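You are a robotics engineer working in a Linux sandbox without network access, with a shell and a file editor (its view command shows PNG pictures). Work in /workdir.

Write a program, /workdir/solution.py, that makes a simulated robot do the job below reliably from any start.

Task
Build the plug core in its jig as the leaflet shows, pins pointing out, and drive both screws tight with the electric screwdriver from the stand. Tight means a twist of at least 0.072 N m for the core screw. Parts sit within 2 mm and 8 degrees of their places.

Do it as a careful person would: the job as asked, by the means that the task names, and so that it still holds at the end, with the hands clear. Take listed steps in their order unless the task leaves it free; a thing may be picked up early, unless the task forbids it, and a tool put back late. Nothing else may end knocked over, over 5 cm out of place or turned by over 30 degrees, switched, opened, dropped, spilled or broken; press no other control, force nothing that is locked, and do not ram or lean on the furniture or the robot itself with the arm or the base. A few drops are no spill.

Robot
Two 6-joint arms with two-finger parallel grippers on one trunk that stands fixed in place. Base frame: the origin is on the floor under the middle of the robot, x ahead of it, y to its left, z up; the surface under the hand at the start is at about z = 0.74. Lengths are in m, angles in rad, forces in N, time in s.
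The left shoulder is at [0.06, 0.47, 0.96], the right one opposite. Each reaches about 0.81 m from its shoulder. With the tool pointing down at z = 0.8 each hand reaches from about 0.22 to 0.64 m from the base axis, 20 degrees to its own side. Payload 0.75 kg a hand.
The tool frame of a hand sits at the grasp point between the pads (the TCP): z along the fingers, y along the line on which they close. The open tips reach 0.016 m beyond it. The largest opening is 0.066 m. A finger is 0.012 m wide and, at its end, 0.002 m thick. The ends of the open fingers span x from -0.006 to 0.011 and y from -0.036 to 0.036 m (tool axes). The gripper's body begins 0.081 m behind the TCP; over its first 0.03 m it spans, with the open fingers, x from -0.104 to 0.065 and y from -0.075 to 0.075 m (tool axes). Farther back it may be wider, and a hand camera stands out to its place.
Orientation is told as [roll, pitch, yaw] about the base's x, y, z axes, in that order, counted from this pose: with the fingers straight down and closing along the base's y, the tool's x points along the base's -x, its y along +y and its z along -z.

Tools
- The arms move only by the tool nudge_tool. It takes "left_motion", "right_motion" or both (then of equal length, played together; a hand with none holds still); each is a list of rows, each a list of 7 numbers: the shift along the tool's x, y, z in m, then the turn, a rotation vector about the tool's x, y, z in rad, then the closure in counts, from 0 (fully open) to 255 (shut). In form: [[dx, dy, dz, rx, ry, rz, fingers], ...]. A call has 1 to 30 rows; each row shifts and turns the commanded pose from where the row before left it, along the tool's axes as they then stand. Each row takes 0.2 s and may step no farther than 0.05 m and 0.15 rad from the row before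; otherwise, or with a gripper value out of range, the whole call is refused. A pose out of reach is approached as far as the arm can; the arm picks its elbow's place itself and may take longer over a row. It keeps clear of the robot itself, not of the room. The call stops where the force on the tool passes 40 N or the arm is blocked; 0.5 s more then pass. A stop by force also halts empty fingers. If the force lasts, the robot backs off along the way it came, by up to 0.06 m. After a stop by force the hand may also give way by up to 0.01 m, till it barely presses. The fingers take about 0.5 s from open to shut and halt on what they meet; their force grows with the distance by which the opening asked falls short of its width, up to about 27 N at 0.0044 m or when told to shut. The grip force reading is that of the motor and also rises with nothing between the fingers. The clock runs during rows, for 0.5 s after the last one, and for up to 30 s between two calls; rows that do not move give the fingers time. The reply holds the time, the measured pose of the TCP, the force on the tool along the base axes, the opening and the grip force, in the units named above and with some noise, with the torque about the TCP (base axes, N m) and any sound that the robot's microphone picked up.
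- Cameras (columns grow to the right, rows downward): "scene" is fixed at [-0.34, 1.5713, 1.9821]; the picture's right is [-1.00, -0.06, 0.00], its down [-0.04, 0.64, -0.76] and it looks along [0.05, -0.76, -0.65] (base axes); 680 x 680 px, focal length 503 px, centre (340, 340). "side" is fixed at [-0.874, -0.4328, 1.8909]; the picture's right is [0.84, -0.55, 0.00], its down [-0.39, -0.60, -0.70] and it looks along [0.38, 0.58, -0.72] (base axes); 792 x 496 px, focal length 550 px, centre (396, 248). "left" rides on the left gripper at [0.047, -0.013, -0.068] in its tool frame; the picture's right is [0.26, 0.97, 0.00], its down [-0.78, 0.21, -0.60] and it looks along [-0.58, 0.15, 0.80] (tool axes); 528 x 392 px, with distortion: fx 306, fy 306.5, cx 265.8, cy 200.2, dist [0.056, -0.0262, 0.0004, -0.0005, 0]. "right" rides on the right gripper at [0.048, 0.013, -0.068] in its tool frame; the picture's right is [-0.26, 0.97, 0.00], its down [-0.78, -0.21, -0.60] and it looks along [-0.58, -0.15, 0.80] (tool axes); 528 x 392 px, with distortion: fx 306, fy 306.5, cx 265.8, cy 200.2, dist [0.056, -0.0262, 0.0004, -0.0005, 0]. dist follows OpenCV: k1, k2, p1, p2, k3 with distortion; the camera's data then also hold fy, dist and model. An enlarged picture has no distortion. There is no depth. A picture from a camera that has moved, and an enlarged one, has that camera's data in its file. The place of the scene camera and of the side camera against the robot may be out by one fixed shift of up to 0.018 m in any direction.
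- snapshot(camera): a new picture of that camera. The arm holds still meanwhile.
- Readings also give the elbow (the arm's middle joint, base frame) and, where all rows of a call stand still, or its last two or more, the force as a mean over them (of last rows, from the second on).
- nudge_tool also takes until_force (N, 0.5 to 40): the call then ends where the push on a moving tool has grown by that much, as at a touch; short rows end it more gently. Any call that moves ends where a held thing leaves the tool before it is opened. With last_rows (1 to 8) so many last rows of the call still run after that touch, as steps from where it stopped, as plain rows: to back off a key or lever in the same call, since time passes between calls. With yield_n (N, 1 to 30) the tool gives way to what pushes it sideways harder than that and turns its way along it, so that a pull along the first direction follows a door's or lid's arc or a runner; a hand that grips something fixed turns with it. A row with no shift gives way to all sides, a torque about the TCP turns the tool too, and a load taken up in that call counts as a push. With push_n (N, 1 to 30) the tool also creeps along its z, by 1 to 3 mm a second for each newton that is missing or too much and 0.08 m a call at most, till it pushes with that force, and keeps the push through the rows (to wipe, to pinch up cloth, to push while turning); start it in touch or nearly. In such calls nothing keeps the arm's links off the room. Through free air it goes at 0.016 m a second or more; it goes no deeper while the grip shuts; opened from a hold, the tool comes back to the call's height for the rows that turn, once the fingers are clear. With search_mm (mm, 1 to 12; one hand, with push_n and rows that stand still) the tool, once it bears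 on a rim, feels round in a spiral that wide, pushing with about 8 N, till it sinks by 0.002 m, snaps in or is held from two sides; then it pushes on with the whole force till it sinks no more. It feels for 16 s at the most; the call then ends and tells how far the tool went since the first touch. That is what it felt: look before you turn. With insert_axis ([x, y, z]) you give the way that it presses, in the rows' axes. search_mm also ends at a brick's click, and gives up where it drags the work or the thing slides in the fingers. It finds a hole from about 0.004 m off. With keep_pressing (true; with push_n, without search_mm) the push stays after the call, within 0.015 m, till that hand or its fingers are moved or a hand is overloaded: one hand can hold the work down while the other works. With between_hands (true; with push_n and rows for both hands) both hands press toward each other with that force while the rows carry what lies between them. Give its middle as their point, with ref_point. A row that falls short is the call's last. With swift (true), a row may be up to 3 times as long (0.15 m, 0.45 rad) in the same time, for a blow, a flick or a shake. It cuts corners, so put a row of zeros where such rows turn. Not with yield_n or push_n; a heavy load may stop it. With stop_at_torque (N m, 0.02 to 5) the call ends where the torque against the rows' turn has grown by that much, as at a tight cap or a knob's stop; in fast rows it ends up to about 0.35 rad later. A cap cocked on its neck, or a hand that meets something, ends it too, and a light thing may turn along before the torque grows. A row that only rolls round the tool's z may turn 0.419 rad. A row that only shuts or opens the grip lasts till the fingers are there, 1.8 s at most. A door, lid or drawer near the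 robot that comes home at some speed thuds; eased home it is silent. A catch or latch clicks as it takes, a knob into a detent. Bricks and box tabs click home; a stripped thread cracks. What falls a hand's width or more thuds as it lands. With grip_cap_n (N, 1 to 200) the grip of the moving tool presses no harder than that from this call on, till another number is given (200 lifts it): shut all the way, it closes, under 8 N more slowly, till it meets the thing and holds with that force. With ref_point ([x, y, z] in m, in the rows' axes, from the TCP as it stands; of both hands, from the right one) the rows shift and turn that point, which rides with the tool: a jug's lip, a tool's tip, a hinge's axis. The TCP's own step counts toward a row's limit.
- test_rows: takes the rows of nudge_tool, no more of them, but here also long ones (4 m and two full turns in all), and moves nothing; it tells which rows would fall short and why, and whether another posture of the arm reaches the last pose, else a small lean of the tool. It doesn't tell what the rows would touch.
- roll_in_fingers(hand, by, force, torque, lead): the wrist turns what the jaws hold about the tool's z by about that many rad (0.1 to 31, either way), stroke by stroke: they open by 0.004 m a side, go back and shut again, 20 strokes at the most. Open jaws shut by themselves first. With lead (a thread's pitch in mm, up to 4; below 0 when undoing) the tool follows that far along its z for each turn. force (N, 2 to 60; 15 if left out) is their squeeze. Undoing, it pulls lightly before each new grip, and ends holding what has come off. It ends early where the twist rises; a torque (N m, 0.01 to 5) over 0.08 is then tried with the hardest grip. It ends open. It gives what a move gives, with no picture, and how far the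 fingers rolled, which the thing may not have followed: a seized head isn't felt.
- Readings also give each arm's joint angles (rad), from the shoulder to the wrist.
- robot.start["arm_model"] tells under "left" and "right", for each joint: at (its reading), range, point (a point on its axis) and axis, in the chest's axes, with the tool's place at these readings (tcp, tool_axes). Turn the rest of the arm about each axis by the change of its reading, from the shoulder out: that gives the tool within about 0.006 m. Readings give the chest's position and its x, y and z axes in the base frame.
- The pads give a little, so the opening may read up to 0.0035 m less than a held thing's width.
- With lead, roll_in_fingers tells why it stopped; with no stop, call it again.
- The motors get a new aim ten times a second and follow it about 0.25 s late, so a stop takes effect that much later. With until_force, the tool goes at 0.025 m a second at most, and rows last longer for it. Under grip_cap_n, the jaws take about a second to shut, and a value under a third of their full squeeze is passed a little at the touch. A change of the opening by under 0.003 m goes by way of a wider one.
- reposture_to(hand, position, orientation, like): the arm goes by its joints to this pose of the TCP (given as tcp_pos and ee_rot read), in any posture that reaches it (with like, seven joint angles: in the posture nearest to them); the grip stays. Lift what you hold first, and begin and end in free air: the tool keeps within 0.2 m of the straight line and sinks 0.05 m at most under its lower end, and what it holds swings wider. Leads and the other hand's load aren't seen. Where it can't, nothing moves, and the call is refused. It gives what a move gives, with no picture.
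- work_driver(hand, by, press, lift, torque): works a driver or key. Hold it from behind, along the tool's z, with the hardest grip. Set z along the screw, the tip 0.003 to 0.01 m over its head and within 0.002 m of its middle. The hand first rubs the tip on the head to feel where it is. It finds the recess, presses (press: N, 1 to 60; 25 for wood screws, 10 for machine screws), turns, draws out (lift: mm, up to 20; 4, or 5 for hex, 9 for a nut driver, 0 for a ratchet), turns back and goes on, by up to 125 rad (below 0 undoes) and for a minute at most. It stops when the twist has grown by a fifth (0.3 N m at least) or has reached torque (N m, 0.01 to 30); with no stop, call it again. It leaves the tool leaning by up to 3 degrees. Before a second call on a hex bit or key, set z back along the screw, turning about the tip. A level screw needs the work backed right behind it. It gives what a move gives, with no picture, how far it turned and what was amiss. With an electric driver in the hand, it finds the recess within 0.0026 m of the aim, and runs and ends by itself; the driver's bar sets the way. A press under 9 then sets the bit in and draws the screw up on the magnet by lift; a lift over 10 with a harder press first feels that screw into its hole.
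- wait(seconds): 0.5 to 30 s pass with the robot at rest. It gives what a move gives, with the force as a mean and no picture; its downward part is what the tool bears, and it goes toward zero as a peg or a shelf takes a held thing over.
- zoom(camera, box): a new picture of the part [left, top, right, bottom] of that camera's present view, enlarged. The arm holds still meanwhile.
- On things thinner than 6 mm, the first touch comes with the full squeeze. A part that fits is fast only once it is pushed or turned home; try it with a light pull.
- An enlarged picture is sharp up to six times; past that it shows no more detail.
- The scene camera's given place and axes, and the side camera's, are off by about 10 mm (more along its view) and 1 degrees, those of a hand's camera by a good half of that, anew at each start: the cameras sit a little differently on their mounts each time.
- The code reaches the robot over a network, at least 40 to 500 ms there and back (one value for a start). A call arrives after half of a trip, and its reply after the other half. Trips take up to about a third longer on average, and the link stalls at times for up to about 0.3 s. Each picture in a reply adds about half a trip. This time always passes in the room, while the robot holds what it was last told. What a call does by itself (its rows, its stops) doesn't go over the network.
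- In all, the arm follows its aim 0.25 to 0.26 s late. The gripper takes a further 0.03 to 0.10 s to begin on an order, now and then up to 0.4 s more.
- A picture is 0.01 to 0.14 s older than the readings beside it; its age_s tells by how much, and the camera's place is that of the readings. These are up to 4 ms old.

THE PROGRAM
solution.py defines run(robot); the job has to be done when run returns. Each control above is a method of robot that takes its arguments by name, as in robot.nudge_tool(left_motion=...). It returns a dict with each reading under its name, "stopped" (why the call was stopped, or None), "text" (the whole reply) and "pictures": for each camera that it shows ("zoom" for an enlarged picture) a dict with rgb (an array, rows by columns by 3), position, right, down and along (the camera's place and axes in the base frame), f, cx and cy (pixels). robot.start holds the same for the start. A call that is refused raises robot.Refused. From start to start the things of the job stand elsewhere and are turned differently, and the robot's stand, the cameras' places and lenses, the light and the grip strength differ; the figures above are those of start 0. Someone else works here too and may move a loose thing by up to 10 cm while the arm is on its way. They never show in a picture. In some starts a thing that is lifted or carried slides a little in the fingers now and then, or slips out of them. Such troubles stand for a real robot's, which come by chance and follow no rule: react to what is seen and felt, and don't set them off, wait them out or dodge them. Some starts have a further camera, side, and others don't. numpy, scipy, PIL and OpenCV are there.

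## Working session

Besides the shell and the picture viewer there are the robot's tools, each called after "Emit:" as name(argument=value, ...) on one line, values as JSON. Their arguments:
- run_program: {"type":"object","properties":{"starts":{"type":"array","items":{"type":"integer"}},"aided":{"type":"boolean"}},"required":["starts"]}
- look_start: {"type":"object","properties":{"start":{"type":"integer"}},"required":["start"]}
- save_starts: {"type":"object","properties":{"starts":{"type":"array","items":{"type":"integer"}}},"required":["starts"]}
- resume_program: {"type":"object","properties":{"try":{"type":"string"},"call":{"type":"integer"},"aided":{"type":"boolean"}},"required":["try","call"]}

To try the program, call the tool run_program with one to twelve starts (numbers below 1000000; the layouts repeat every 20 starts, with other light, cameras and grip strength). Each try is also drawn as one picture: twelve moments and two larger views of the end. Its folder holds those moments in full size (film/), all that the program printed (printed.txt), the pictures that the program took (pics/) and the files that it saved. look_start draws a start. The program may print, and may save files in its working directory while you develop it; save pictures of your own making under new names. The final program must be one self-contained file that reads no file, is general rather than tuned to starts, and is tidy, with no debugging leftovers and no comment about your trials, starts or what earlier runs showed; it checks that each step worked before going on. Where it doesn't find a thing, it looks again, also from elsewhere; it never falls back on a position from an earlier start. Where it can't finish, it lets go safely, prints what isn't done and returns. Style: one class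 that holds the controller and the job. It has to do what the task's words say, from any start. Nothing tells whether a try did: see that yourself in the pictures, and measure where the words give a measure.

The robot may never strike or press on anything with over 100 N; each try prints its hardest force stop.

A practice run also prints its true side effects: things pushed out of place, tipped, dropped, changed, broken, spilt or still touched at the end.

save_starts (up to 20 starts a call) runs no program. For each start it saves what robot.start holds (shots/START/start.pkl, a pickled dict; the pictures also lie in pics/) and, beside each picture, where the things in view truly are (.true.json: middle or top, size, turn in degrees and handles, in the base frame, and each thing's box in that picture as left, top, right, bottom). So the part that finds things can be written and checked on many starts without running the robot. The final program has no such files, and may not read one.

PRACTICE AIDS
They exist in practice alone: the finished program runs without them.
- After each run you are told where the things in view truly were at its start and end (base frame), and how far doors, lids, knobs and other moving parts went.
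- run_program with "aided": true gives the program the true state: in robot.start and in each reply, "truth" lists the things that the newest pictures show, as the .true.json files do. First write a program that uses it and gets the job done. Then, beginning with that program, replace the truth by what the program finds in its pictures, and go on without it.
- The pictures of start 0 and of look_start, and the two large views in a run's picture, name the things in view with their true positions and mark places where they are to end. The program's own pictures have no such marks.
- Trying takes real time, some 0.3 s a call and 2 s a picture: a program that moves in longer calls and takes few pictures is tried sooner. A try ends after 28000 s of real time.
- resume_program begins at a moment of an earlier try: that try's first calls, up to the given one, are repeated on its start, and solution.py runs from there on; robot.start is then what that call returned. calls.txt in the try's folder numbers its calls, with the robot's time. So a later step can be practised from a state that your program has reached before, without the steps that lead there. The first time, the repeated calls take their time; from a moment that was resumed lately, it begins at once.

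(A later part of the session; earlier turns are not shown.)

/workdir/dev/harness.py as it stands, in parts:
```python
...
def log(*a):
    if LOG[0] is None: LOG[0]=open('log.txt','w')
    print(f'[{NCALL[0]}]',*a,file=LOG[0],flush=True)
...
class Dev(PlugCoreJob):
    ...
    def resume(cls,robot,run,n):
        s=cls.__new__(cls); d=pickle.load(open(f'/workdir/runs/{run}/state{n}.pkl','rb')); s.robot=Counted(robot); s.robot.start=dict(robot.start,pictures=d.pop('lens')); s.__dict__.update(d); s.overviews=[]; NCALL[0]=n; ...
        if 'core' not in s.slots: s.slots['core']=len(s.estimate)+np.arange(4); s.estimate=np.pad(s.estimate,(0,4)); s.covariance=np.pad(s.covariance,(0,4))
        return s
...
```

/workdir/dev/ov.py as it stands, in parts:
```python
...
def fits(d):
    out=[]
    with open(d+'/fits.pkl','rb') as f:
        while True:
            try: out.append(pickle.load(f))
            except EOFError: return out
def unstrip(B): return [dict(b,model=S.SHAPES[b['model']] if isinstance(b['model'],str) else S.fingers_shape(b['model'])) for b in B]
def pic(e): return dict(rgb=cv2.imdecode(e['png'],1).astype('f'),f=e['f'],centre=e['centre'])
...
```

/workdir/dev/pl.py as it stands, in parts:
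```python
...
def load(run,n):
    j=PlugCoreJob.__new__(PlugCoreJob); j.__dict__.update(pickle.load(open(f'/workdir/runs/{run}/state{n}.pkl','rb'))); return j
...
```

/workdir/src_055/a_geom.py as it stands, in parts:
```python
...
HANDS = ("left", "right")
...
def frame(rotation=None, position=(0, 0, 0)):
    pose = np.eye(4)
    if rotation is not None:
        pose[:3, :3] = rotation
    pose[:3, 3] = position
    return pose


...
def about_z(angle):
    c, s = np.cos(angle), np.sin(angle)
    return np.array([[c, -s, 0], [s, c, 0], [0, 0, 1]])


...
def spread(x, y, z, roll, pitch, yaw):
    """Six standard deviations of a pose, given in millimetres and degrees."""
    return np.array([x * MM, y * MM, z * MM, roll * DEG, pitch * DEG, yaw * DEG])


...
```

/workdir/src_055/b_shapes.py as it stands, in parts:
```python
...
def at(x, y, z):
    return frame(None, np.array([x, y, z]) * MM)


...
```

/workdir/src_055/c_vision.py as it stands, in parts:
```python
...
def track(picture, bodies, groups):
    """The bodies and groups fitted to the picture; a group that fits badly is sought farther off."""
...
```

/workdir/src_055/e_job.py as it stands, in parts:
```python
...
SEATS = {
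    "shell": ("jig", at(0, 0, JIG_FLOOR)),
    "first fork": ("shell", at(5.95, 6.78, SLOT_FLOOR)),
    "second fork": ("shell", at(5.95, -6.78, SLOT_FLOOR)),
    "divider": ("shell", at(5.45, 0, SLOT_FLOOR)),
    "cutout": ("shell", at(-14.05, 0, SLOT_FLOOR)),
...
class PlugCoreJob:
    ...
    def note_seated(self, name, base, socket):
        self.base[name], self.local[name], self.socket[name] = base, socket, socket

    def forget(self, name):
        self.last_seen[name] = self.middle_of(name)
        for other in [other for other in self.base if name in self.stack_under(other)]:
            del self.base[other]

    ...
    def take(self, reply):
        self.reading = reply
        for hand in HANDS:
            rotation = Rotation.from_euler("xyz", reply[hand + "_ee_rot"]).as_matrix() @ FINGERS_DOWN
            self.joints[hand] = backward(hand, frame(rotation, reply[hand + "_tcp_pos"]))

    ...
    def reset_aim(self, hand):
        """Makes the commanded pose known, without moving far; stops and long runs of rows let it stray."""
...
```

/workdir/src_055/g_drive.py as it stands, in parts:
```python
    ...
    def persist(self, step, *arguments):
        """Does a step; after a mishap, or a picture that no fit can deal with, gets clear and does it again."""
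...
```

Emit:
run_program(starts=[1013,301,302,303,304,305], aided=true)

```text
start 1013: the program ran to its end; ended at 110 s after 52 calls; force stops 0; side effects: none; picture: runs/057_start1013/film.png
truly, at the start (base frame, m): core shell middle [0.352, 0.277, 0.75], turned -71.0 degrees; core cover middle [0.374, 0.173, 0.752], turned -113.0 degrees; contact fork middle [0.409, -0.136, 0.752], turned -62.0 degrees; contact fork middle [0.433, -0.182, 0.752], turned -62.0 degrees; thermal cutout middle [0.426, -0.05, 0.748], turned -4.0 degrees; prong carrier middle [0.388, -0.191, 0.752], turned -62.0 degrees; electric cross screwdriver middle [0.539, -0.18, 0.899], turned -90.0 degrees; way bar (green end pushed in: it drives in; red: o middle [0.534, -0.18, 0.848], slid to 0.005 (shut -0.005, open 0.005); electric cross screwdriver shaft middle [0.54, -0.18, 0.795], turned to 0.0 degrees (shut 0.0, open 360.0); core parts holder middle [0.414, -0.192, 0.745], turned -62.0 degrees; shell tray middle [0.368, 0.232, 0.747], turned -71.0 degrees; core leaflet middle [0.668, 0.11, 0.873], turned -102.0 degrees
truly, at the end (base frame, m): core shell middle [0.352, 0.277, 0.75], turned -71.0 degrees; core cover middle [0.374, 0.173, 0.752], turned -113.0 degrees; contact fork middle [0.409, -0.136, 0.752], turned -62.0 degrees; contact fork middle [0.433, -0.182, 0.752], turned -62.0 degrees; divider middle [0.458, -0.23, 0.752], turned -62.0 degrees; thermal cutout middle [0.426, -0.05, 0.748], turned -4.0 degrees; prong carrier middle [0.388, -0.191, 0.752], turned -62.0 degrees; core screw middle [0.409, -0.231, 0.755], turned -62.0 degrees; core screw middle [0.424, -0.259, 0.755], turned -62.0 degrees; core parts holder middle [0.414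, -0.192, 0.745], turned -62.0 degrees; electric cross screwdriver middle [0.539, -0.18, 0.899], turned -90.0 degrees; rocker switch middle [0.375, 0.565, 0.765], turned -90.0 degrees; cord inlet middle [0.375, 0.507, 0.755], turned -90.0 degrees; surge module middle [0.375, 0.623, 0.754], turned -90.0 degrees; safety shutter middle [0.44, 0.507, 0.75], turned -90.0 degrees; safety shutter middle [0.44, 0.565, 0.75], turned -90.0 degrees
truly, parts that move: way bar (green end pushed in: it drives in; red: o slides from -5 (shut) to 5 (open) mm: 5 at the start, 5 to 5 on the way, 5 at the end; electric cross screwdriver shaft turns from 0 (shut) to 360 (open) degrees: 0 at the start, 0 to 0 on the way, 0 at the end
[('holder', -62, [-62.0]), ('jig', -90, []), ('shell', -71, [-71.0]), ('cover', -112, [-113.0])]
ev [-45, 1404] ev [-75, 1181] ev [-91, 1206] after -62 missing ['cutout']

start 301: the program ran to its end; ended at 316 s after 112 calls; force stops 0; side effects: none; picture: runs/057_start301/film.png
truly, at the start (base frame, m): core shell middle [0.449, 0.352, 0.75], turned -117.0 degrees; core cover middle [0.398, 0.282, 0.752], turned -112.0 degrees; contact fork middle [0.392, 0.044, 0.752], turned -84.0 degrees; contact fork middle [0.397, -0.008, 0.752], turned -84.0 degrees; divider middle [0.403, -0.062, 0.752], turned -84.0 degrees; thermal cutout middle [0.576, 0.27, 0.748], turned -86.0 degrees; prong carrier middle [0.352, 0.001, 0.752], turned -84.0 degrees; core screw middle [0.357, -0.044, 0.755], turned -84.0 degrees; core screw middle [0.36, -0.076, 0.755], turned -84.0 degrees; core parts holder middle [0.375, -0.01, 0.745], turned -84.0 degrees; electric cross screwdriver middle [0.589, -0.08, 0.899], turned -90.0 degrees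; shell tray middle [0.416, 0.326, 0.747], turned -112.0 degrees; way bar (green end pushed in: it drives in; red: o middle [0.584, -0.08, 0.848], slid to 0.005 (shut -0.005, open 0.005); electric cross screwdriver shaft middle [0.59, -0.08, 0.795], turned to 0.0 degrees (shut 0.0, open 360.0); core leaflet middle [0.72, 0.229, 0.873], turned -89.0 degrees; cord inlet middle [0.425, 0.607, 0.755], turned -90.0 degrees
truly, at the end (base frame, m): core shell middle [0.449, 0.352, 0.75], turned -117.0 degrees; core cover middle [0.398, 0.282, 0.752], turned -112.0 degrees; contact fork middle [0.392, 0.044, 0.752], turned -84.0 degrees; contact fork middle [0.397, -0.008, 0.752], turned -84.0 degrees; divider middle [0.403, -0.062, 0.752], turned -84.0 degrees; thermal cutout middle [0.576, 0.27, 0.748], turned -86.0 degrees; prong carrier middle [0.352, 0.001, 0.752], turned -84.0 degrees; core screw middle [0.357, -0.044, 0.755], turned -84.0 degrees; core screw middle [0.36, -0.076, 0.755], turned -84.0 degrees; core parts holder middle [0.375, -0.01, 0.745], turned -84.0 degrees; way bar (green end pushed in: it drives in; red: o middle [0.584, -0.08, 0.848], slid to 0.005 (shut -0.005, open 0.005); electric cross screwdriver shaft middle [0.59, -0.08, 0.795], turned to 0.0 degrees (shut 0.0, open 360.0); electric cross screwdriver middle [0.589, -0.08, 0.899], turned -90.0 degrees; cord inlet middle [0.425, 0.607, 0.755], turned -90.0 degrees; rocker switch middle [0.425, 0.665, 0.765], turned -90.0 degrees; safety shutter middle [0.49, 0.607, 0.75], turned -90.0 degrees
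truly, parts that move: way bar (green end pushed in: it drives in; red: o slides from -5 (shut) to 5 (open) mm: 5 at the start, 5 to 5 on the way, 5 at the end; electric cross screwdriver shaft turns from 0 (shut) to 360 (open) degrees: 0 at the start, 0 to 0 on the way, 0 at the end
[('holder', -85, [-84.0]), ('jig', -91, []), ('shell', -117, [-117.0]), ('cover', -112, [-112.0])]
ev [16, 1272] ev [-15, 1272] ev [-51, 1108] after -85 missing ['cutout']

start 302: the program ran to its end; ended at 108 s after 54 calls; force stops 0; side effects: none; picture: runs/057_start302/film.png
truly, at the start (base frame, m): core shell middle [0.426, 0.254, 0.75], turned -149.0 degrees; core cover middle [0.46, 0.173, 0.752], turned -59.0 degrees; contact fork middle [0.4, -0.082, 0.752], turned -86.0 degrees; contact fork middle [0.404, -0.134, 0.752], turned -86.0 degrees; divider middle [0.407, -0.188, 0.752], turned -86.0 degrees; thermal cutout middle [0.469, -0.263, 0.748], turned 56.0 degrees; prong carrier middle [0.359, -0.124, 0.752], turned -86.0 degrees; electric cross screwdriver middle [0.589, -0.23, 0.899], turned -90.0 degrees; way bar (green end pushed in: it drives in; red: o middle [0.584, -0.23, 0.848], slid to 0.005 (shut -0.005, open 0.005); shell tray middle [0.435, 0.214, 0.747], turned -59.0 degrees; core parts holder middle [0.382, -0.135, 0.745], turned -86.0 degrees; electric cross screwdriver shaft middle [0.59, -0.23, 0.795], turned to 0.0 degrees (shut 0.0, open 360.0)
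truly, at the end (base frame, m): core shell middle [0.426, 0.254, 0.75], turned -149.0 degrees; core cover middle [0.46, 0.173, 0.752], turned -59.0 degrees; contact fork middle [0.4, -0.082, 0.752], turned -86.0 degrees; contact fork middle [0.404, -0.134, 0.752], turned -86.0 degrees; divider middle [0.407, -0.188, 0.752], turned -86.0 degrees; thermal cutout middle [0.469, -0.263, 0.748], turned 56.0 degrees; prong carrier middle [0.359, -0.124, 0.752], turned -86.0 degrees; core screw middle [0.362, -0.169, 0.755], turned -86.0 degrees; core screw middle [0.364, -0.2, 0.755], turned -86.0 degrees; core parts holder middle [0.382, -0.135, 0.745], turned -86.0 degrees; way bar (green end pushed in: it drives in; red: o middle [0.584, -0.23, 0.848], slid to 0.005 (shut -0.005, open 0.005); electric cross screwdriver middle [0.589, -0.23, 0.899], turned -90.0 degrees; rocker switch middle [0.425, 0.515, 0.765], turned -90.0 degrees; surge module middle [0.425, 0.573, 0.754], turned -90.0 degrees; cord inlet middle [0.425, 0.458, 0.755], turned -90.0 degrees; shell tray middle [0.435, 0.214, 0.747], turned -59.0 degrees
truly, parts that move: way bar (green end pushed in: it drives in; red: o slides from -5 (shut) to 5 (open) mm: 5 at the start, 5 to 5 on the way, 5 at the end; electric cross screwdriver shaft turns from 0 (shut) to 360 (open) degrees: 0 at the start, 0 to 0 on the way, 0 at the end
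[('holder', -86, [-86.0]), ('jig', -90, []), ('shell', -149, [-149.0]), ('cover', -60, [-59.0])]
ev [-200, 1321] ev [-73, 1335] ev [-160, 1114] after -86 missing ['cutout']

start 303: the program ran to its end; ended at 99 s after 48 calls; force stops 0; side effects: none; picture: runs/057_start303/film.png
truly, at the start (base frame, m): core shell middle [0.394, 0.273, 0.75], turned -95.0 degrees; core cover middle [0.379, 0.154, 0.752], turned -170.0 degrees; contact fork middle [0.343, -0.129, 0.752], turned -83.0 degrees; contact fork middle [0.35, -0.18, 0.752], turned -83.0 degrees; divider middle [0.356, -0.234, 0.752], turned -83.0 degrees; thermal cutout middle [0.465, 0.01, 0.748], turned 13.0 degrees; prong carrier middle [0.304, -0.173, 0.752], turned -83.0 degrees; core screw middle [0.313, -0.249, 0.755], turned -83.0 degrees; electric cross screwdriver middle [0.439, -0.18, 0.899], turned -90.0 degrees; way bar (green end pushed in: it drives in; red: o middle [0.434, -0.18, 0.848], slid to 0.005 (shut -0.005, open 0.005); electric cross screwdriver shaft middle [0.44, -0.18, 0.795], turned to 0.0 degrees (shut 0.0, open 360.0); core parts holder middle [0.328, -0.183, 0.745], turned -83.0 degrees; shell tray middle [0.39, 0.226, 0.747], turned -95.0 degrees; core leaflet middle [0.635, -0.005, 0.873], turned -89.0 degrees
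truly, at the end (base frame, m): core shell middle [0.394, 0.273, 0.75], turned -95.0 degrees; core cover middle [0.379, 0.154, 0.752], turned -170.0 degrees; contact fork middle [0.343, -0.129, 0.752], turned -83.0 degrees; contact fork middle [0.35, -0.18, 0.752], turned -83.0 degrees; divider middle [0.356, -0.234, 0.752], turned -83.0 degrees; thermal cutout middle [0.465, 0.01, 0.748], turned 13.0 degrees; prong carrier middle [0.304, -0.173, 0.752], turned -83.0 degrees; core screw middle [0.31, -0.217, 0.755], turned -83.0 degrees; core screw middle [0.313, -0.249, 0.755], turned -83.0 degrees; core parts holder middle [0.328, -0.183, 0.745], turned -83.0 degrees; way bar (green end pushed in: it drives in; red: o middle [0.434, -0.18, 0.848], slid to 0.005 (shut -0.005, open 0.005); electric cross screwdriver middle [0.439, -0.18, 0.899], turned -90.0 degrees; electric cross screwdriver shaft middle [0.44, -0.18, 0.795], turned to 0.0 degrees (shut 0.0, open 360.0); rocker switch middle [0.275, 0.565, 0.765], turned -90.0 degrees; strip parts tray middle [0.345, 0.565, 0.747], turned -90.0 degrees; socket face middle [0.409, 0.507, 0.75], turned -90.0 degrees
truly, parts that move: way bar (green end pushed in: it drives in; red: o slides from -5 (shut) to 5 (open) mm: 5 at the start, 5 to 5 on the way, 5 at the end; electric cross screwdriver shaft turns from 0 (shut) to 360 (open) degrees: 0 at the start, 0 to 0 on the way, 0 at the end
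[('holder', -84, [-83.0]), ('jig', -91, []), ('shell', -96, [-95.0]), ('cover', -171, [-170.0])]
ev [165, 1418] ev [80, 1357] ev [-45, 1420] after -84 missing ['cutout']

start 304: the program ran to its end; ended at 78 s after 38 calls; force stops 0; side effects: none; picture: runs/057_start304/film.png
truly, at the start (base frame, m): core shell middle [0.292, 0.093, 0.75], turned -93.0 degrees; core cover middle [0.286, -0.002, 0.752], turned -93.0 degrees; contact fork middle [0.393, -0.173, 0.752], turned -81.0 degrees; contact fork middle [0.401, -0.225, 0.752], turned -81.0 degrees; divider middle [0.41, -0.278, 0.752], turned -81.0 degrees; prong carrier middle [0.356, -0.219, 0.752], turned -81.0 degrees; electric cross screwdriver middle [0.489, -0.28, 0.899], turned -90.0 degrees; way bar (green end pushed in: it drives in; red: o middle [0.484, -0.28, 0.848], slid to 0.005 (shut -0.005, open 0.005); shell tray middle [0.289, 0.046, 0.747], turned -93.0 degrees; core parts holder middle [0.38, -0.228, 0.745], turned -81.0 degrees; core leaflet middle [0.65, 0.12, 0.873], turned -106.0 degrees
truly, at the end (base frame, m): core shell middle [0.292, 0.093, 0.75], turned -93.0 degrees; core cover middle [0.286, -0.002, 0.752], turned -93.0 degrees; contact fork middle [0.393, -0.173, 0.752], turned -81.0 degrees; contact fork middle [0.401, -0.225, 0.752], turned -81.0 degrees; divider middle [0.41, -0.278, 0.752], turned -81.0 degrees; prong carrier middle [0.356, -0.219, 0.752], turned -81.0 degrees; core screw middle [0.363, -0.263, 0.755], turned -81.0 degrees; core screw middle [0.368, -0.295, 0.755], turned -81.0 degrees; core parts holder middle [0.38, -0.228, 0.745], turned -81.0 degrees; way bar (green end pushed in: it drives in; red: o middle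 [0.484, -0.28, 0.848], slid to 0.005 (shut -0.005, open 0.005); electric cross screwdriver middle [0.489, -0.28, 0.899], turned -90.0 degrees; electric cross screwdriver shaft middle [0.49, -0.28, 0.795], turned to 0.0 degrees (shut 0.0, open 360.0); shell tray middle [0.289, 0.046, 0.747], turned -93.0 degrees; rocker switch middle [0.325, 0.465, 0.765], turned -90.0 degrees; surge module middle [0.325, 0.523, 0.754], turned -90.0 degrees; safety shutter middle [0.39, 0.523, 0.75], turned -90.0 degrees
truly, parts that move: way bar (green end pushed in: it drives in; red: o slides from -5 (shut) to 5 (open) mm: 5 at the start, 5 to 5 on the way, 5 at the end; electric cross screwdriver shaft turns from 0 (shut) to 360 (open) degrees: 0 at the start, 0 to 0 on the way, 0 at the end
[('holder', -81, [-81.0]), ('jig', -90, []), ('shell', -94, [-93.0]), ('cover', -94, [-93.0])]
ev [13, 1453] ev [-2, 1192] after -81 missing ['cutout']

start 305: the program ran to its end; ended at 91 s after 49 calls; force stops 0; side effects: none; picture: runs/057_start305/film.png
truly, at the start (base frame, m): core shell middle [0.429, 0.208, 0.75], turned 178.0 degrees; core cover middle [0.388, 0.094, 0.752], turned -105.0 degrees; contact fork middle [0.409, -0.202, 0.752], turned -78.0 degrees; contact fork middle [0.42, -0.252, 0.752], turned -78.0 degrees; divider middle [0.431, -0.305, 0.752], turned -78.0 degrees; thermal cutout middle [0.503, -0.364, 0.748], turned -55.0 degrees; prong carrier middle [0.374, -0.249, 0.752], turned -78.0 degrees; core screw middle [0.39, -0.324, 0.755], turned -78.0 degrees; electric cross screwdriver middle [0.539, -0.28, 0.899], turned -90.0 degrees; core parts holder middle [0.398, -0.257, 0.745], turned -78.0 degrees; shell tray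 middle [0.401, 0.14, 0.747], turned -105.0 degrees
truly, at the end (base frame, m): core shell middle [0.429, 0.208, 0.75], turned 178.0 degrees; core cover middle [0.388, 0.094, 0.752], turned -105.0 degrees; contact fork middle [0.409, -0.202, 0.752], turned -78.0 degrees; contact fork middle [0.42, -0.252, 0.752], turned -78.0 degrees; divider middle [0.431, -0.305, 0.752], turned -78.0 degrees; prong carrier middle [0.374, -0.249, 0.752], turned -78.0 degrees; core screw middle [0.384, -0.293, 0.755], turned -78.0 degrees; core screw middle [0.39, -0.324, 0.755], turned -78.0 degrees; core parts holder middle [0.398, -0.257, 0.745], turned -78.0 degrees; electric cross screwdriver middle [0.539, -0.28, 0.899], turned -90.0 degrees; rocker switch middle [0.375, 0.465, 0.765], turned -90.0 degrees; surge module middle [0.375, 0.523, 0.754], turned -90.0 degrees; cord inlet middle [0.375, 0.407, 0.755], turned -90.0 degrees; safety shutter middle [0.44, 0.523, 0.75], turned -90.0 degrees; safety shutter middle [0.44, 0.465, 0.75], turned -90.0 degrees; strip parts tray middle [0.445, 0.465, 0.747], turned -90.0 degrees
[('holder', -78, [-78.0]), ('jig', -90, []), ('shell', 178, [178.0]), ('cover', -105, [-105.0])]
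ev [-86, 1302] ev [-210, 1140] ev [-293, 1089] after -77 missing ['cutout']
```

```bash
cd /workdir && ./mk && cat > /tmp/j.py <<'E'
import sys; sys.path[:0]=['/workdir','/workdir/dev']
from ov import *
import glob
R=[]
for d in sorted(glob.glob('runs/05[0-9]_*'))+sorted(glob.glob('runs/04[6-9]_*')):
    try: F=fits(d)
    except Exception: continue
    for e in F:
        if e['tag']=='recognise' and e['out'][-1]['name']=='jig' and e['out'][-1]['match']>0.75:
            p=pic(e); B=unstrip(e['out']); b=B[-1]; m=b['match']; best=0
            for dx in (0,5,10):
                B=unstrip(e['out']); b=B[-1]
                b['pose']=b['pose']@S.at(dx,0,0)@S.frame(S.about_z(np.pi))
                G={'jig':{'pose':b['pose'],'spread':S.spread(15,15,10,3,3,10),'step':np.zeros(6)}}
                o=S.track(p,B,G)[0][-1]; best=max(best,o['match'])
            R.append((round(m,2),round(best,2)))
print(len(R),sorted(R,key=lambda r:-r[1])[:15])
E
python /tmp/j.py; grep -n "" runs/055_start1013/calls.txt | awk 'NR>=800 && NR<=905' | grep zoom | tr '\n' ';'; cat runs/055_start1013/pics/924_zoom.json | head -c 600
```

```text
67 [(np.float64(1.0), np.float64(0.76)), (np.float64(1.0), np.float64(0.75)), (np.float64(1.0), np.float64(0.74)), (np.float64(1.0), np.float64(0.74)), (np.float64(1.0), np.float64(0.7)), (np.float64(0.99), np.float64(0.68)), (np.float64(1.0), np.float64(0.68)), (np.float64(1.0), np.float64(0.67)), (np.float64(1.0), np.float64(0.67)), (np.float64(1.0), np.float64(0.67)), (np.float64(1.0), np.float64(0.67)), (np.float64(1.0), np.float64(0.67)), (np.float64(1.0), np.float64(0.67)), (np.float64(1.0), np.float64(0.67)), (np.float64(1.0), np.float64(0.67))]
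810:810 2034.5 s zoom;811:811 2035.1 s zoom;819:819 2055.4 s zoom;820:820 2056.3 s zoom;821:821 2056.9 s zoom;823:823 2066.1 s zoom;824:824 2066.7 s zoom;826:826 2076.6 s zoom;827:827 2077.3 s zoom;830:830 2112.6 s zoom;833:833 2115.5 s zoom;834:834 2116.2 s zoom;859:859 2150.8 s zoom;860:860 2151.8 s zoom;862:862 2158.4 s zoom;864:864 2165.6 s zoom;867:867 2194.3 s zoom;870:870 2197.3 s zoom;886:886 2223.7 s zoom;887:887 2224.6 s zoom;889:889 2232.3 s zoom;892:892 2242.1 s zoom;896:896 2275.6 s zoom;901:901 2280.6 s zoom;{"position": [0.4317, -0.1852, 0.9627], "right": [-0.9336, -0.3459, -0.0939], "down": [-0.3568, 0.9221, 0.1496], "along": [0.0348, 0.1731, -0.9843], "f": 312.6, "cx": 265.4, "cy": 200.6, "age_s": 0.038}
```

```bash
cd /workdir && ls runs/057_start1013/*.pkl && cat > dev/x.py <<'E'
def run(robot):
    s=Dev.resume(robot,'057_start1013',52); NCALL[0]=892; s.take(robot.start); s.parked=set(); s.limit=900
    for h in HANDS: s.reset_aim(h)
    for n in ('shell','first fork'): s.note_seated(n,*SEATS[n]); s.done.add(n)
    s.forget('second fork')
    try: s.persist(s.fit,'second fork')
    except Exception: print(traceback.format_exc()[-300:])
    print(s.done)
E
./mk x
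```

```text
runs/057_start1013/fits.pkl
runs/057_start1013/moves.pkl
runs/057_start1013/state44.pkl
runs/057_start1013/state52.pkl
```

Emit:
resume_program(try="055_start1013", call=892, aided=true)

```text
start 1013: the program ran to its end; ended at 2245 s after 2 calls; force stops 0; side effects: none; picture: runs/058_start1013/film.png
truly, at the start (base frame, m): core shell middle [0.352, 0.277, 0.75], turned -71.0 degrees; core cover middle [0.374, 0.173, 0.752], turned -113.0 degrees; contact fork middle [0.409, -0.136, 0.752], turned -62.0 degrees; contact fork middle [0.433, -0.182, 0.752], turned -62.0 degrees; thermal cutout middle [0.426, -0.05, 0.748], turned -4.0 degrees; prong carrier middle [0.388, -0.191, 0.752], turned -62.0 degrees; electric cross screwdriver middle [0.539, -0.18, 0.899], turned -90.0 degrees; way bar (green end pushed in: it drives in; red: o middle [0.534, -0.18, 0.848], slid to 0.005 (shut -0.005, open 0.005); electric cross screwdriver shaft middle [0.54, -0.18, 0.795], turned to 0.0 degrees (shut 0.0, open 360.0); core parts holder middle [0.414, -0.192, 0.745], turned -62.0 degrees; shell tray middle [0.368, 0.232, 0.747], turned -71.0 degrees; core leaflet middle [0.668, 0.11, 0.873], turned -102.0 degrees
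truly, at the end (base frame, m): core shell middle [0.47, 0.035, 0.758], turned -90.0 degrees; core cover middle [0.374, 0.173, 0.752], turned -113.0 degrees; contact fork middle [0.477, 0.034, 0.764], turned 90.0 degrees; contact fork middle [0.473, -0.19, 0.742], turned -161.0 degrees; divider middle [0.458, -0.23, 0.752], turned -62.0 degrees; thermal cutout middle [0.426, -0.05, 0.748], turned -4.0 degrees; prong carrier middle [0.388, -0.191, 0.752], turned -62.0 degrees; core screw middle [0.409, -0.231, 0.755], turned -62.0 degrees; core screw middle [0.424, -0.259, 0.755], turned -62.0 degrees; way bar (green end pushed in: it drives in; red: o middle [0.534, -0.18, 0.848], slid to 0.005 (shut -0.005, open 0.005); electric cross screwdriver middle [0.539, -0.18, 0.899], turned -90.0 degrees; electric cross screwdriver shaft middle [0.54, -0.18, 0.795], turned to 0.0 degrees (shut 0.0, open 360.0); core parts holder middle [0.413, -0.193, 0.745], turned -62.0 degrees; rocker switch middle [0.375, 0.565, 0.765], turned -90.0 degrees; cord inlet middle [0.375, 0.507, 0.755], turned -90.0 degrees; surge module middle [0.375, 0.623, 0.754], turned -90.0 degrees
truly, parts that move: way bar (green end pushed in: it drives in; red: o slides from -5 (shut) to 5 (open) mm: 5 at the start, 5 to 5 on the way, 5 at the end; electric cross screwdriver shaft turns from 0 (shut) to 360 (open) degrees: 0 at the start, 0 to 0 on the way, 0 at the end
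             ~~~~~~~~~~~~~^^^^^^^^^^^^^^^^^^^^^^^^^^^^^^^^^^^^^^^^^^^^^^^^^^^^^^^^^^^^^^^
  File "solution.py", line 2591, in route_to
    if time.time()-T0>s.limit: raise RuntimeError('dev time limit')
                               ^^^^^^^^^^^^^^^^^^^^^^^^^^^^^^^^^^^^
RuntimeError: dev time limit

{'shell', 'first fork'}
```

```bash
cd /workdir && sed -i 's/s.limit=900/s.limit=time.time()-T0+700/' dev/x.py && ./mk x
```

```text
(no output)
```

Emit:
resume_program(try="055_start1013", call=892, aided=true)

```text
start 1013: the program ran to its end; ended at 3074 s after 418 calls; force stops 0; side effects: none; picture: runs/059_start1013/film.png
truly, at the start (base frame, m): core shell middle [0.352, 0.277, 0.75], turned -71.0 degrees; core cover middle [0.374, 0.173, 0.752], turned -113.0 degrees; contact fork middle [0.409, -0.136, 0.752], turned -62.0 degrees; contact fork middle [0.433, -0.182, 0.752], turned -62.0 degrees; thermal cutout middle [0.426, -0.05, 0.748], turned -4.0 degrees; prong carrier middle [0.388, -0.191, 0.752], turned -62.0 degrees; electric cross screwdriver middle [0.539, -0.18, 0.899], turned -90.0 degrees; way bar (green end pushed in: it drives in; red: o middle [0.534, -0.18, 0.848], slid to 0.005 (shut -0.005, open 0.005); electric cross screwdriver shaft middle [0.54, -0.18, 0.795], turned to 0.0 degrees (shut 0.0, open 360.0); core parts holder middle [0.414, -0.192, 0.745], turned -62.0 degrees; shell tray middle [0.368, 0.232, 0.747], turned -71.0 degrees; core leaflet middle [0.668, 0.11, 0.873], turned -102.0 degrees
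truly, at the end (base frame, m): core shell middle [0.47, 0.035, 0.758], turned -90.0 degrees; core cover middle [0.374, 0.173, 0.752], turned -113.0 degrees; contact fork middle [0.477, 0.034, 0.764], turned 90.0 degrees; contact fork middle [0.463, 0.034, 0.764], turned -90.0 degrees; prong carrier middle [0.387, -0.192, 0.752], turned -63.0 degrees; core parts holder middle [0.412, -0.194, 0.745], turned -63.0 degrees; electric cross screwdriver middle [0.539, -0.18, 0.899], turned -90.0 degrees; core leaflet middle [0.668, 0.11, 0.873], turned -102.0 degrees; shell tray middle [0.368, 0.232, 0.747], turned -71.0 degrees; rocker switch middle [0.375, 0.565, 0.765], turned -90.0 degrees; cord inlet middle [0.375, 0.507, 0.755], turned -90.0 degrees; surge module middle [0.375, 0.623, 0.754], turned -90.0 degrees; safety shutter middle [0.44, 0.507, 0.75], turned -90.0 degrees; safety shutter middle [0.44, 0.565, 0.75], turned -90.0 degrees; strip parts tray middle [0.445, 0.565, 0.747], turned -90.0 degrees; safety shutter middle [0.44, 0.623, 0.75], turned -90.0 degrees
truly, parts that move: way bar (green end pushed in: it drives in; red: o slides from -5 (shut) to 5 (open) mm: 5 at the start, 5 to 5 on the way, 5 at the end; electric cross screwdriver shaft turns from 0 (shut) to 360 (open) degrees: 0 at the start, 0 to 0 on the way, 0 at the end
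Mishap: the fingers missed the second fork
Mishap: the fingers missed the second fork
Mishap: the fingers missed the second fork
Mishap: the fingers missed the second fork
{'shell', 'first fork', 'second fork'}
```

```bash
cd /workdir && grep -E "PLAN|MAKESHIFT|IDENT|pinch|lower|MISHAP|PUT|approach" runs/059_start1013/log.txt | cut -c1-200 | head -70
```

```text
[902]  IDENT second fork True 7s F509 [1.   0.99 0.92] [ 478. -189.  742.] t90; F490 [1.   0.99 0.89] [ 478. -189.  742.] t90; TRUE [(477, 34, 764, 0), (473, -190, 742, 90)]
[902] PLAN second fork right lean -32 (np.int64(16), 12) at (475.1 -181.5 742.0 | 90.0 0.0 19.6) None 18.5s
[907]   approach 2 (-0.3 -0.9 0.5 | -0.0 -0.2 0.1)
[910]   approach 2 (-0.4 -0.0 0.3 | -0.2 0.2 -0.0)
[915]   lower 4 (-0.2 -0.9 -5.7 | -0.9 0.2 -0.3) [-4.6 -0.6  5.8] 
[918]   pinch second fork 16 22.2
[918] MISHAP the fingers missed the second fork
[923] PLAN second fork right lean -32 (np.int64(16), 12) at (474.5 -181.7 742.0 | 90.0 0.0 19.6) None 16.5s
[928]   approach 2 (0.7 -0.2 1.5 | 0.1 -0.1 -0.1)
[932]   approach 3 (0.4 -0.1 -0.2 | -0.5 0.2 -0.4)
[939]   lower 6 (-1.1 -0.7 -6.4 | -0.2 0.4 -0.3) [-4.1 -2.2  5. ] 
[942]   pinch second fork 16 21.9
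[942] MISHAP the fingers missed the second fork
[955]  IDENT second fork True 7s F539 [0.97 0.99 0.98] [ 478. -190.  742.] t90; F536 [0.96 0.99 0.98] [ 478. -190.  742.] t90; TRUE [(477, 34, 764, 0), (473, -190, 742, 90)]
[955] PLAN second fork right lean 32 (np.int64(16), 0) at (476.4 -181.9 742.0 | 90.0 0.0 14.8) None 15.9s
[961]   approach 2 (0.6 -0.2 0.6 | 0.0 -0.0 -0.3)
[965]   approach 3 (0.5 0.3 0.5 | -0.1 0.2 -0.0)
[974]   lower 8 (-0.8 -1.0 -6.0 | -0.3 -0.3 0.1) [-1.1 -0.5  3.1] 
[977]   pinch second fork 16 21.8
[977] MISHAP the fingers missed the second fork
[989]  IDENT second fork True 6s F575 [0.93 0.98 0.94] [ 479. -192.  742.] t90; F565 [0.91 0.98 0.94] [ 480. -192.  742.] t90; TRUE [(477, 34, 764, 0), (474, -192, 742, 90)]
[989] PLAN second fork right lean -32 (np.int64(16), 12) at (477.0 -184.0 742.0 | 90.0 0.0 18.2) None 15.9s
[995]   approach 2 (0.3 0.2 0.4 | -0.1 -0.2 -0.1)
[998]   approach 2 (0.5 0.4 0.7 | 0.2 0.2 -0.2)
[1003]   lower 4 (-0.1 1.2 -6.7 | 0.2 0.2 -0.0) [-3.7 -3.1  6. ] 
[1006]   pinch second fork 16 22.0
[1006] MISHAP the fingers missed the second fork
[1018]  IDENT second fork True 7s F555 [0.91 0.99 0.94] [ 482. -198.  742.] t90; F545 [0.92 0.99 0.94] [ 482. -198.  742.] t90; TRUE [(477, 34, 764, 0), (476, -199, 742, 90)]
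[1018] MAKESHIFT second fork
[1018] PLAN second fork right lean -36 (np.int64(16), 0) at (480.1 -190.4 742.0 | 90.0 0.0 15.4) None 0.4s
[1024]   approach 2 (1.0 -0.3 0.1 | -0.3 0.1 -0.1)
[1029]   approach 4 (-0.9 -0.9 -1.1 | -0.2 0.4 -0.1)
[1036]   lower 6 (0.1 0.2 -4.0 | -0.1 -0.2 -0.3) [-3.8 -1.3  5.4] 
[1038]   pinch second fork 16 14.1
[1041]   approach 3 (0.4 0.2 0.4 | 0.2 -0.0 -0.1)
[1042]   approach 1 (-0.9 -0.3 -2.1 | 0.2 0.2 -0.1)
[1042] PUT DOWN second fork
[1052]   approach 4 (0.0 -0.0 1.8 | -0.1 -0.2 -0.1)
[1054]   lower 2 (-0.3 0.3 -4.8 | 0.0 -0.1 0.0) [-0.5 -1.6  3.5] (-10.6 -166.2 -14.1 | 29.2 -110.7 -110.6)
[1060]   approach 4 (1.0 -1.1 -1.0 | -0.3 0.1 -0.1)
[1062]   approach 2 (-1.1 -0.1 -1.9 | -0.0 0.2 0.2)
[1076]  IDENT second fork True 7s F758 [0.95 0.98 0.97] [311.  49. 742.] t90; F755 [0.95 0.98 0.97] [311.  49. 742.] t90; TRUE [(477, 34, 764, 0), (304, 47, 742, 90)]
[1076] PLAN second fork left lean 39 (np.int64(22), 0) at (303.8 44.5 742.0 | 90.0 0.0 120.4) None 0.2s
[1084]   approach 2 (-0.0 -0.4 1.7 | -0.1 -0.2 -0.3)
[1089]   approach 4 (0.0 -0.8 0.9 | -0.0 -0.0 0.2)
[1095]   lower 5 (-0.6 -0.9 -10.7 | -0.4 0.2 -0.2) [-1.1  2.7  5.1] 
[1097]   pinch second fork 22 21.2
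[1100]   approach 3 (0.5 0.2 1.0 | -0.1 -0.2 0.3)
[1101]   approach 1 (-0.9 0.7 -1.7 | 0.4 0.3 0.1)
[1108]   approach 3 (-0.9 -1.1 -0.3 | 0.1 -0.2 -0.2)
[1113]   approach 4 (-0.3 -0.5 0.5 | -0.1 -0.1 -0.1)
[1114]   lower 1 (0.6 -0.8 0.1 | -0.4 -0.4 -0.1) [-1.3  0.7  0.7] (0.2 -3.2 8.8 | -9.4 -3.1 0.2)
[1115]   lower 1 (2.2 -0.9 1.7 | -0.4 -0.5 -0.0) [-2.8  2.2  0.4] (-0.0 -3.1 6.1 | -9.5 -3.1 0.1)
[1115]   lower 0 (3.9 -0.8 0.7 | -0.4 -0.5 -0.0) [-2.8  2.2  0.4] (-0.0 -3.1 6.1 | -9.5 -3.1 0.1)
[1118]   lower 3 (-0.8 1.2 -2.6 | 0.0 -0.1 0.1) [-0.3  0.9  4.3] (1.2 -2.4 5.6 | -9.1 -3.5 -0.1)
[1125]   lower 1 (0.0 0.1 -6.2 | 0.1 0.2 0.1) [-1.2  0.6  3.9] (-3.8 5.2 6.2 | 0.2 -0.1 -0.1)
[1134]   approach 2 (0.2 0.2 -0.0 | -0.1 -0.2 -0.2)
[1139]   approach 4 (1.2 -0.2 1.9 | -0.4 -0.3 0.0)
[1142]   lower 3 (0.4 0.6 0.7 | 0.1 -0.0 -0.2) [-1.2  0.4  1.3] (-0.0 -3.0 8.2 | -9.0 3.4 0.1)
[1142]   lower 0 (2.1 0.9 -0.4 | 0.1 -0.0 -0.2) [-1.2  0.4  1.3] (-0.0 -3.0 8.2 | -9.0 3.4 0.1)
[1143]   lower 1 (0.1 0.1 -0.3 | -0.0 -0.0 0.1) [-1.7  2.3  1.4] (-1.0 0.7 7.1 | -9.0 3.5 -0.1)
[1148]   lower 5 (-0.8 1.3 -2.6 | 0.3 0.1 -0.0) [-2.   0.7  4.8] (0.2 1.5 5.6 | -8.9 3.2 -0.0)
[1156]   lower 2 (-0.3 0.9 -5.9 | 0.4 0.1 0.5) [-2.   1.5  4.9] (5.6 4.0 5.9 | 0.1 -0.4 -0.5)
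[1165]   approach 2 (0.3 -0.6 -0.2 | -0.1 -0.1 0.2)
[1170]   approach 4 (0.0 0.5 0.0 | 0.2 0.3 0.1)
[1174]   lower 4 (0.6 -0.5 0.6 | 0.0 0.0 -0.1) [-0.2 -0.2  0.5] (0.5 -3.3 8.1 | -2.6 -3.5 0.1)
[1174]   lower 0 (2.4 -0.4 -0.3 | 0.0 0.0 -0.1) [-0.2 -0.2  0.5] (0.5 -3.3 8.1 | -2.6 -3.5 0.1)
[1175]   lower 1 (0.9 -1.4 0.1 | 0.0 -0.1 -0.2) [-2.   1.9  0.7] (-0.6 -0.1 6.8 | -2.8 -3.5 0.2)
[1178]   lower 3 (-0.8 -0.2 -3.1 | 0.1 -0.0 -0.2) [0.2 0.8 4.5] (-0.9 0.7 6.1 | -2.7 -3.6 0.2)
[1187]   lower 3 (-0.6 0.3 -5.9 | 0.0 0.1 0.0) [-1.  -0.3  4.8] (-1.7 4.4 5.9 | 0.1 -0.0 -0.0)
```

```bash
cd /workdir && cat > /tmp/k.py <<'E'
import pickle,glob,re,numpy as np
def moves(d):
    M=[]
    with open(d+'/moves.pkl','rb') as f:
        while True:
            try: M.append(pickle.load(f))
            except EOFError: return M
for d in sorted(glob.glob('runs/0[45]*')):
    try: L=open(d+'/log.txt').read().split('\n'); M=moves(d)
    except Exception: continue
    plan=''
    for i,l in enumerate(L):
        if 'PLAN' in l: plan=l
        if 'MISHAP the fingers missed' in l:
            n=int(re.match(r'\[(\d+)',l)[1]); print(d[5:],n,[round(m['w'],1) for m in M if n-3<=m['n']<=n],plan.split('PLAN')[1][:105].replace('np.int64',''))
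E
python /tmp/k.py; grep -E "PLAN|MAKESHIFT|pinch|MISHAP|PUT|HOLD|FEEL|SITS" runs/059_start1013/log.txt | cut -c1-160 | tail -28
```

```text
042_start107 360 [25.0, 25.0, 0.0, 17.9]  cutout left lean 0 ((12), 0) at (241.3 14.0 740.0 | 0.0 0.0 -98.7) None 0.2s
042_start107 402 [24.8, 24.8, 0.2, 17.9]  cutout left lean 0 ((12), 0) at (234.9 15.7 740.0 | 0.0 0.0 -97.7) None 0.2s
042_start107 457 [25.0, 25.0, 0.0, 17.9]  cutout left lean -6 ((12), 0) at (235.9 15.9 740.0 | 0.0 0.0 -97.3) None 0.2s
042_start107 515 [24.8, 24.8, 0.1, 17.9]  cutout left lean -6 ((12), 0) at (235.6 15.9 740.0 | 0.0 0.0 -97.4) None 0.2s
042_start107 571 [24.9, 24.9, 0.0, 17.7]  cutout left lean 0 ((12), 0) at (235.5 16.2 740.0 | 0.0 0.0 -97.6) None 0.2s
042_start107 632 [24.9, 24.9, 0.0, 18.1]  cutout left lean -12 ((12), 0) at (235.8 16.1 740.0 | 0.0 0.0 -97.5) None 0.3s
042_start107 691 [25.1, 25.1, 0.0, 18.0]  cutout left lean 6 ((12), 0) at (236.5 16.2 740.0 | 0.0 0.0 -97.0) None 0.2s
042_start107 748 [24.7, 24.7, 0.4, 18.0]  cutout left lean -12 ((12), 0) at (235.8 16.1 740.0 | 0.0 0.0 -97.5) None 0.3s
042_start107 806 [24.7, 24.7, 0.0, 18.0]  cutout left lean -12 ((12), 0) at (235.9 17.0 740.0 | 0.0 0.0 -96.7) None 0.2s
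042_start107 863 [25.2, 25.2, 0.0, 18.1]  cutout left lean 6 ((12), 0) at (235.7 16.3 740.0 | 0.0 0.0 -97.4) None 0.3s
042_start107 927 [24.5, 24.5, 0.0, 17.9]  cutout left lean -6 ((12), 0) at (235.7 16.1 740.0 | 0.0 0.0 -96.9) None 0.3s
042_start107 983 [24.7, 24.7, 0.0, 17.9]  cutout left lean 6 ((12), 0) at (235.9 15.9 740.0 | 0.0 0.0 -97.5) None 0.2s
042_start112 96 [63.2, 63.2, 42.7, 55.7]  shell left lean 18 ((50), 0) at (517.3 311.7 740.3 | 0.0 0.0 165.5) None 0.1s
042_start114 546 [33.0, 33.0, 29.1, 34.9]  divider right lean -36 ((26), 0) at (259.3 -11.2 741.5 | 90.0 0.0 -120.6) None 0.3s
042_start114 699 [38.9, 38.9, 20.6, 31.7]  divider right lean -39 ((26), 0) at (261.2 -12.6 741.5 | 90.0 0.0 -118.9) None 0.3s
042_start114 736 [38.9, 38.7, 0.0, 31.9]  divider right lean -36 ((26), 0) at (260.6 -11.4 741.5 | 90.0 0.0 -119.2) None 0.3s
042_start114 781 [39.0, 39.0, 21.2, 32.3]  divider left lean -6 ((26), 0) at (259.1 -11.5 740.0 | 0.0 0.0 -120.9) None 0.3s
042_start114 852 [38.8, 38.8, 21.4, 31.8]  divider left lean 12 ((26), 0) at (255.4 -6.0 740.0 | 0.0 0.0 -119.8) None 0.3s
042_start117 449 [21.0, 21.0, 0.0, 22.1]  carrier right lean 45 ((16), 0) at (382.5 -73.4 748.5 | 90.0 0.0 -74.1) None 4.5s
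044_start129 159 [63.2, 63.2, 43.1, 55.8]  shell left lean 18 ((50), 0) at (485.4 325.3 743.9 | 0.0 0.0 -80.8) None 0.1s
046_start154 473 [21.3, 21.3, 0.1, 15.0]  first screw left lean 21 (np.float64(8.6), 0) at (286.6 -102.9 743.8 | -0.2 -3.4 -120.9) holder 0.6s
047_start169 323 [22.0, 21.9, 2.3, 18.0]  cutout right lean 32 ((12), 0) at (539.0 -236.7 745.1 | -93.9 -73.0 -176.1) stand 25.7s
047_start169 356 [18.3, 18.2, 0.0, 18.0]  cutout right lean 34 ((12), 0) at (540.3 -236.4 745.7 | -101.1 -72.9 -168.0) stand 23.6s
050_start222 210 [63.2, 63.2, 0.0, 55.7]  shell left lean 43 ((50), 0) at (471.5 119.4 749.7 | 20.1 0.6 -154.2) tray 0.1s
050_start222 235 [62.7, 62.8, 0.0, 56.2]  shell left lean 42 ((50), 0) at (475.3 123.5 749.9 | 18.9 1.4 -153.6) tray 0.1s
059_start1013 918 [21.0, 20.9, 0.3, 22.2]  second fork right lean -32 ((16), 12) at (475.1 -181.5 742.0 | 90.0 0.0 19.6) None 18.5s
059_start1013 942 [25.5, 25.2, 0.0, 21.9]  second fork right lean -32 ((16), 12) at (474.5 -181.7 742.0 | 90.0 0.0 19.6) None 16.5s
059_start1013 977 [20.8, 20.8, 9.8, 21.8]  second fork right lean 32 ((16), 0) at (476.4 -181.9 742.0 | 90.0 0.0 14.8) None 15.9s
059_start1013 1006 [25.8, 25.8, 0.0, 22.0]  second fork right lean -32 ((16), 12) at (477.0 -184.0 742.0 | 90.0 0.0 18.2) None 15.9s
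[977] MISHAP the fingers missed the second fork
[989] PLAN second fork right lean -32 (np.int64(16), 12) at (477.0 -184.0 742.0 | 90.0 0.0 18.2) None 15.9s
[1006]   pinch second fork 16 22.0
[1006] MISHAP the fingers missed the second fork
[1018] MAKESHIFT second fork
[1018] PLAN second fork right lean -36 (np.int64(16), 0) at (480.1 -190.4 742.0 | 90.0 0.0 15.4) None 0.4s
[1038]   pinch second fork 16 14.1
[1042] PUT DOWN second fork
[1044]   HOLD second fork True (-0.7 -0.6 -0.0 | 0.0 -0.0 0.1) tilt 90>90 true 90
[1076] PLAN second fork left lean 39 (np.int64(22), 0) at (303.8 44.5 742.0 | 90.0 0.0 120.4) None 0.2s
[1097]   pinch second fork 22 21.2
[1103]   HOLD second fork True (0.8 0.5 -0.0 | 0.0 0.0 -0.6) tilt 1>1 true 1
[1109]  FEEL second fork [-1.  1.]
[1130]   HOLD second fork True (0.0 0.7 -0.0 | 0.0 0.0 0.1) tilt 0>0 true 1
[1135]  FEEL second fork [1. 1.]
[1161]   HOLD second fork True (-0.0 -0.9 -0.0 | 0.0 0.0 0.1) tilt 0>0 true 1
[1166]  FEEL second fork [-1.   0.3]
[1192]   HOLD second fork True (-0.1 0.8 0.0 | 0.0 0.0 -0.0) tilt 0>0 true 0
[1197]  FEEL second fork [1.  0.3]
[1219] PUT DOWN second fork
[1221]   HOLD second fork True (-0.0 -0.7 -0.0 | 0.0 0.0 -0.2) tilt 0>0 true 0
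[1243]  SITS shell True
[1244]  SITS first fork True
[1252] PLAN second fork left lean 12 (np.int64(22), 0) at (371.9 66.8 740.0 | 0.0 0.0 -90.7) None 0.2s
[1273]   pinch second fork 22 21.0
[1279]   HOLD second fork True (1.4 0.3 0.0 | 0.0 0.0 -0.3) tilt 0>0 true 0
[1284]  FEEL second fork [-1. -1.]
[1310]  SITS second fork True
```

```bash
cd /workdir && ./mk && diff solution.py solution_055.py; awk 'length>120' solution.py | wc -l
```

```text
1775,1783d1774
<     def orient_holder(self, hand, picture):
<         """Tells by its pockets and the parts in them which way round the holder lies; its outline does not show it."""
<         fits = []
<         for _ in range(2):
<             self.local["holder"] = self.local["holder"] @ frame(about_z(np.pi))
<             bodies, _ = track(picture, *self.scene(hand, self.doubts_about(hand, "holder")))
<             fits.append((evidence(bodies), self.local["holder"]))
<         self.local["holder"] = max(fits, key=lambda fit: fit[0])[1]
< 
1798d1788
<             self.orient_holder(hand, picture)
0
```

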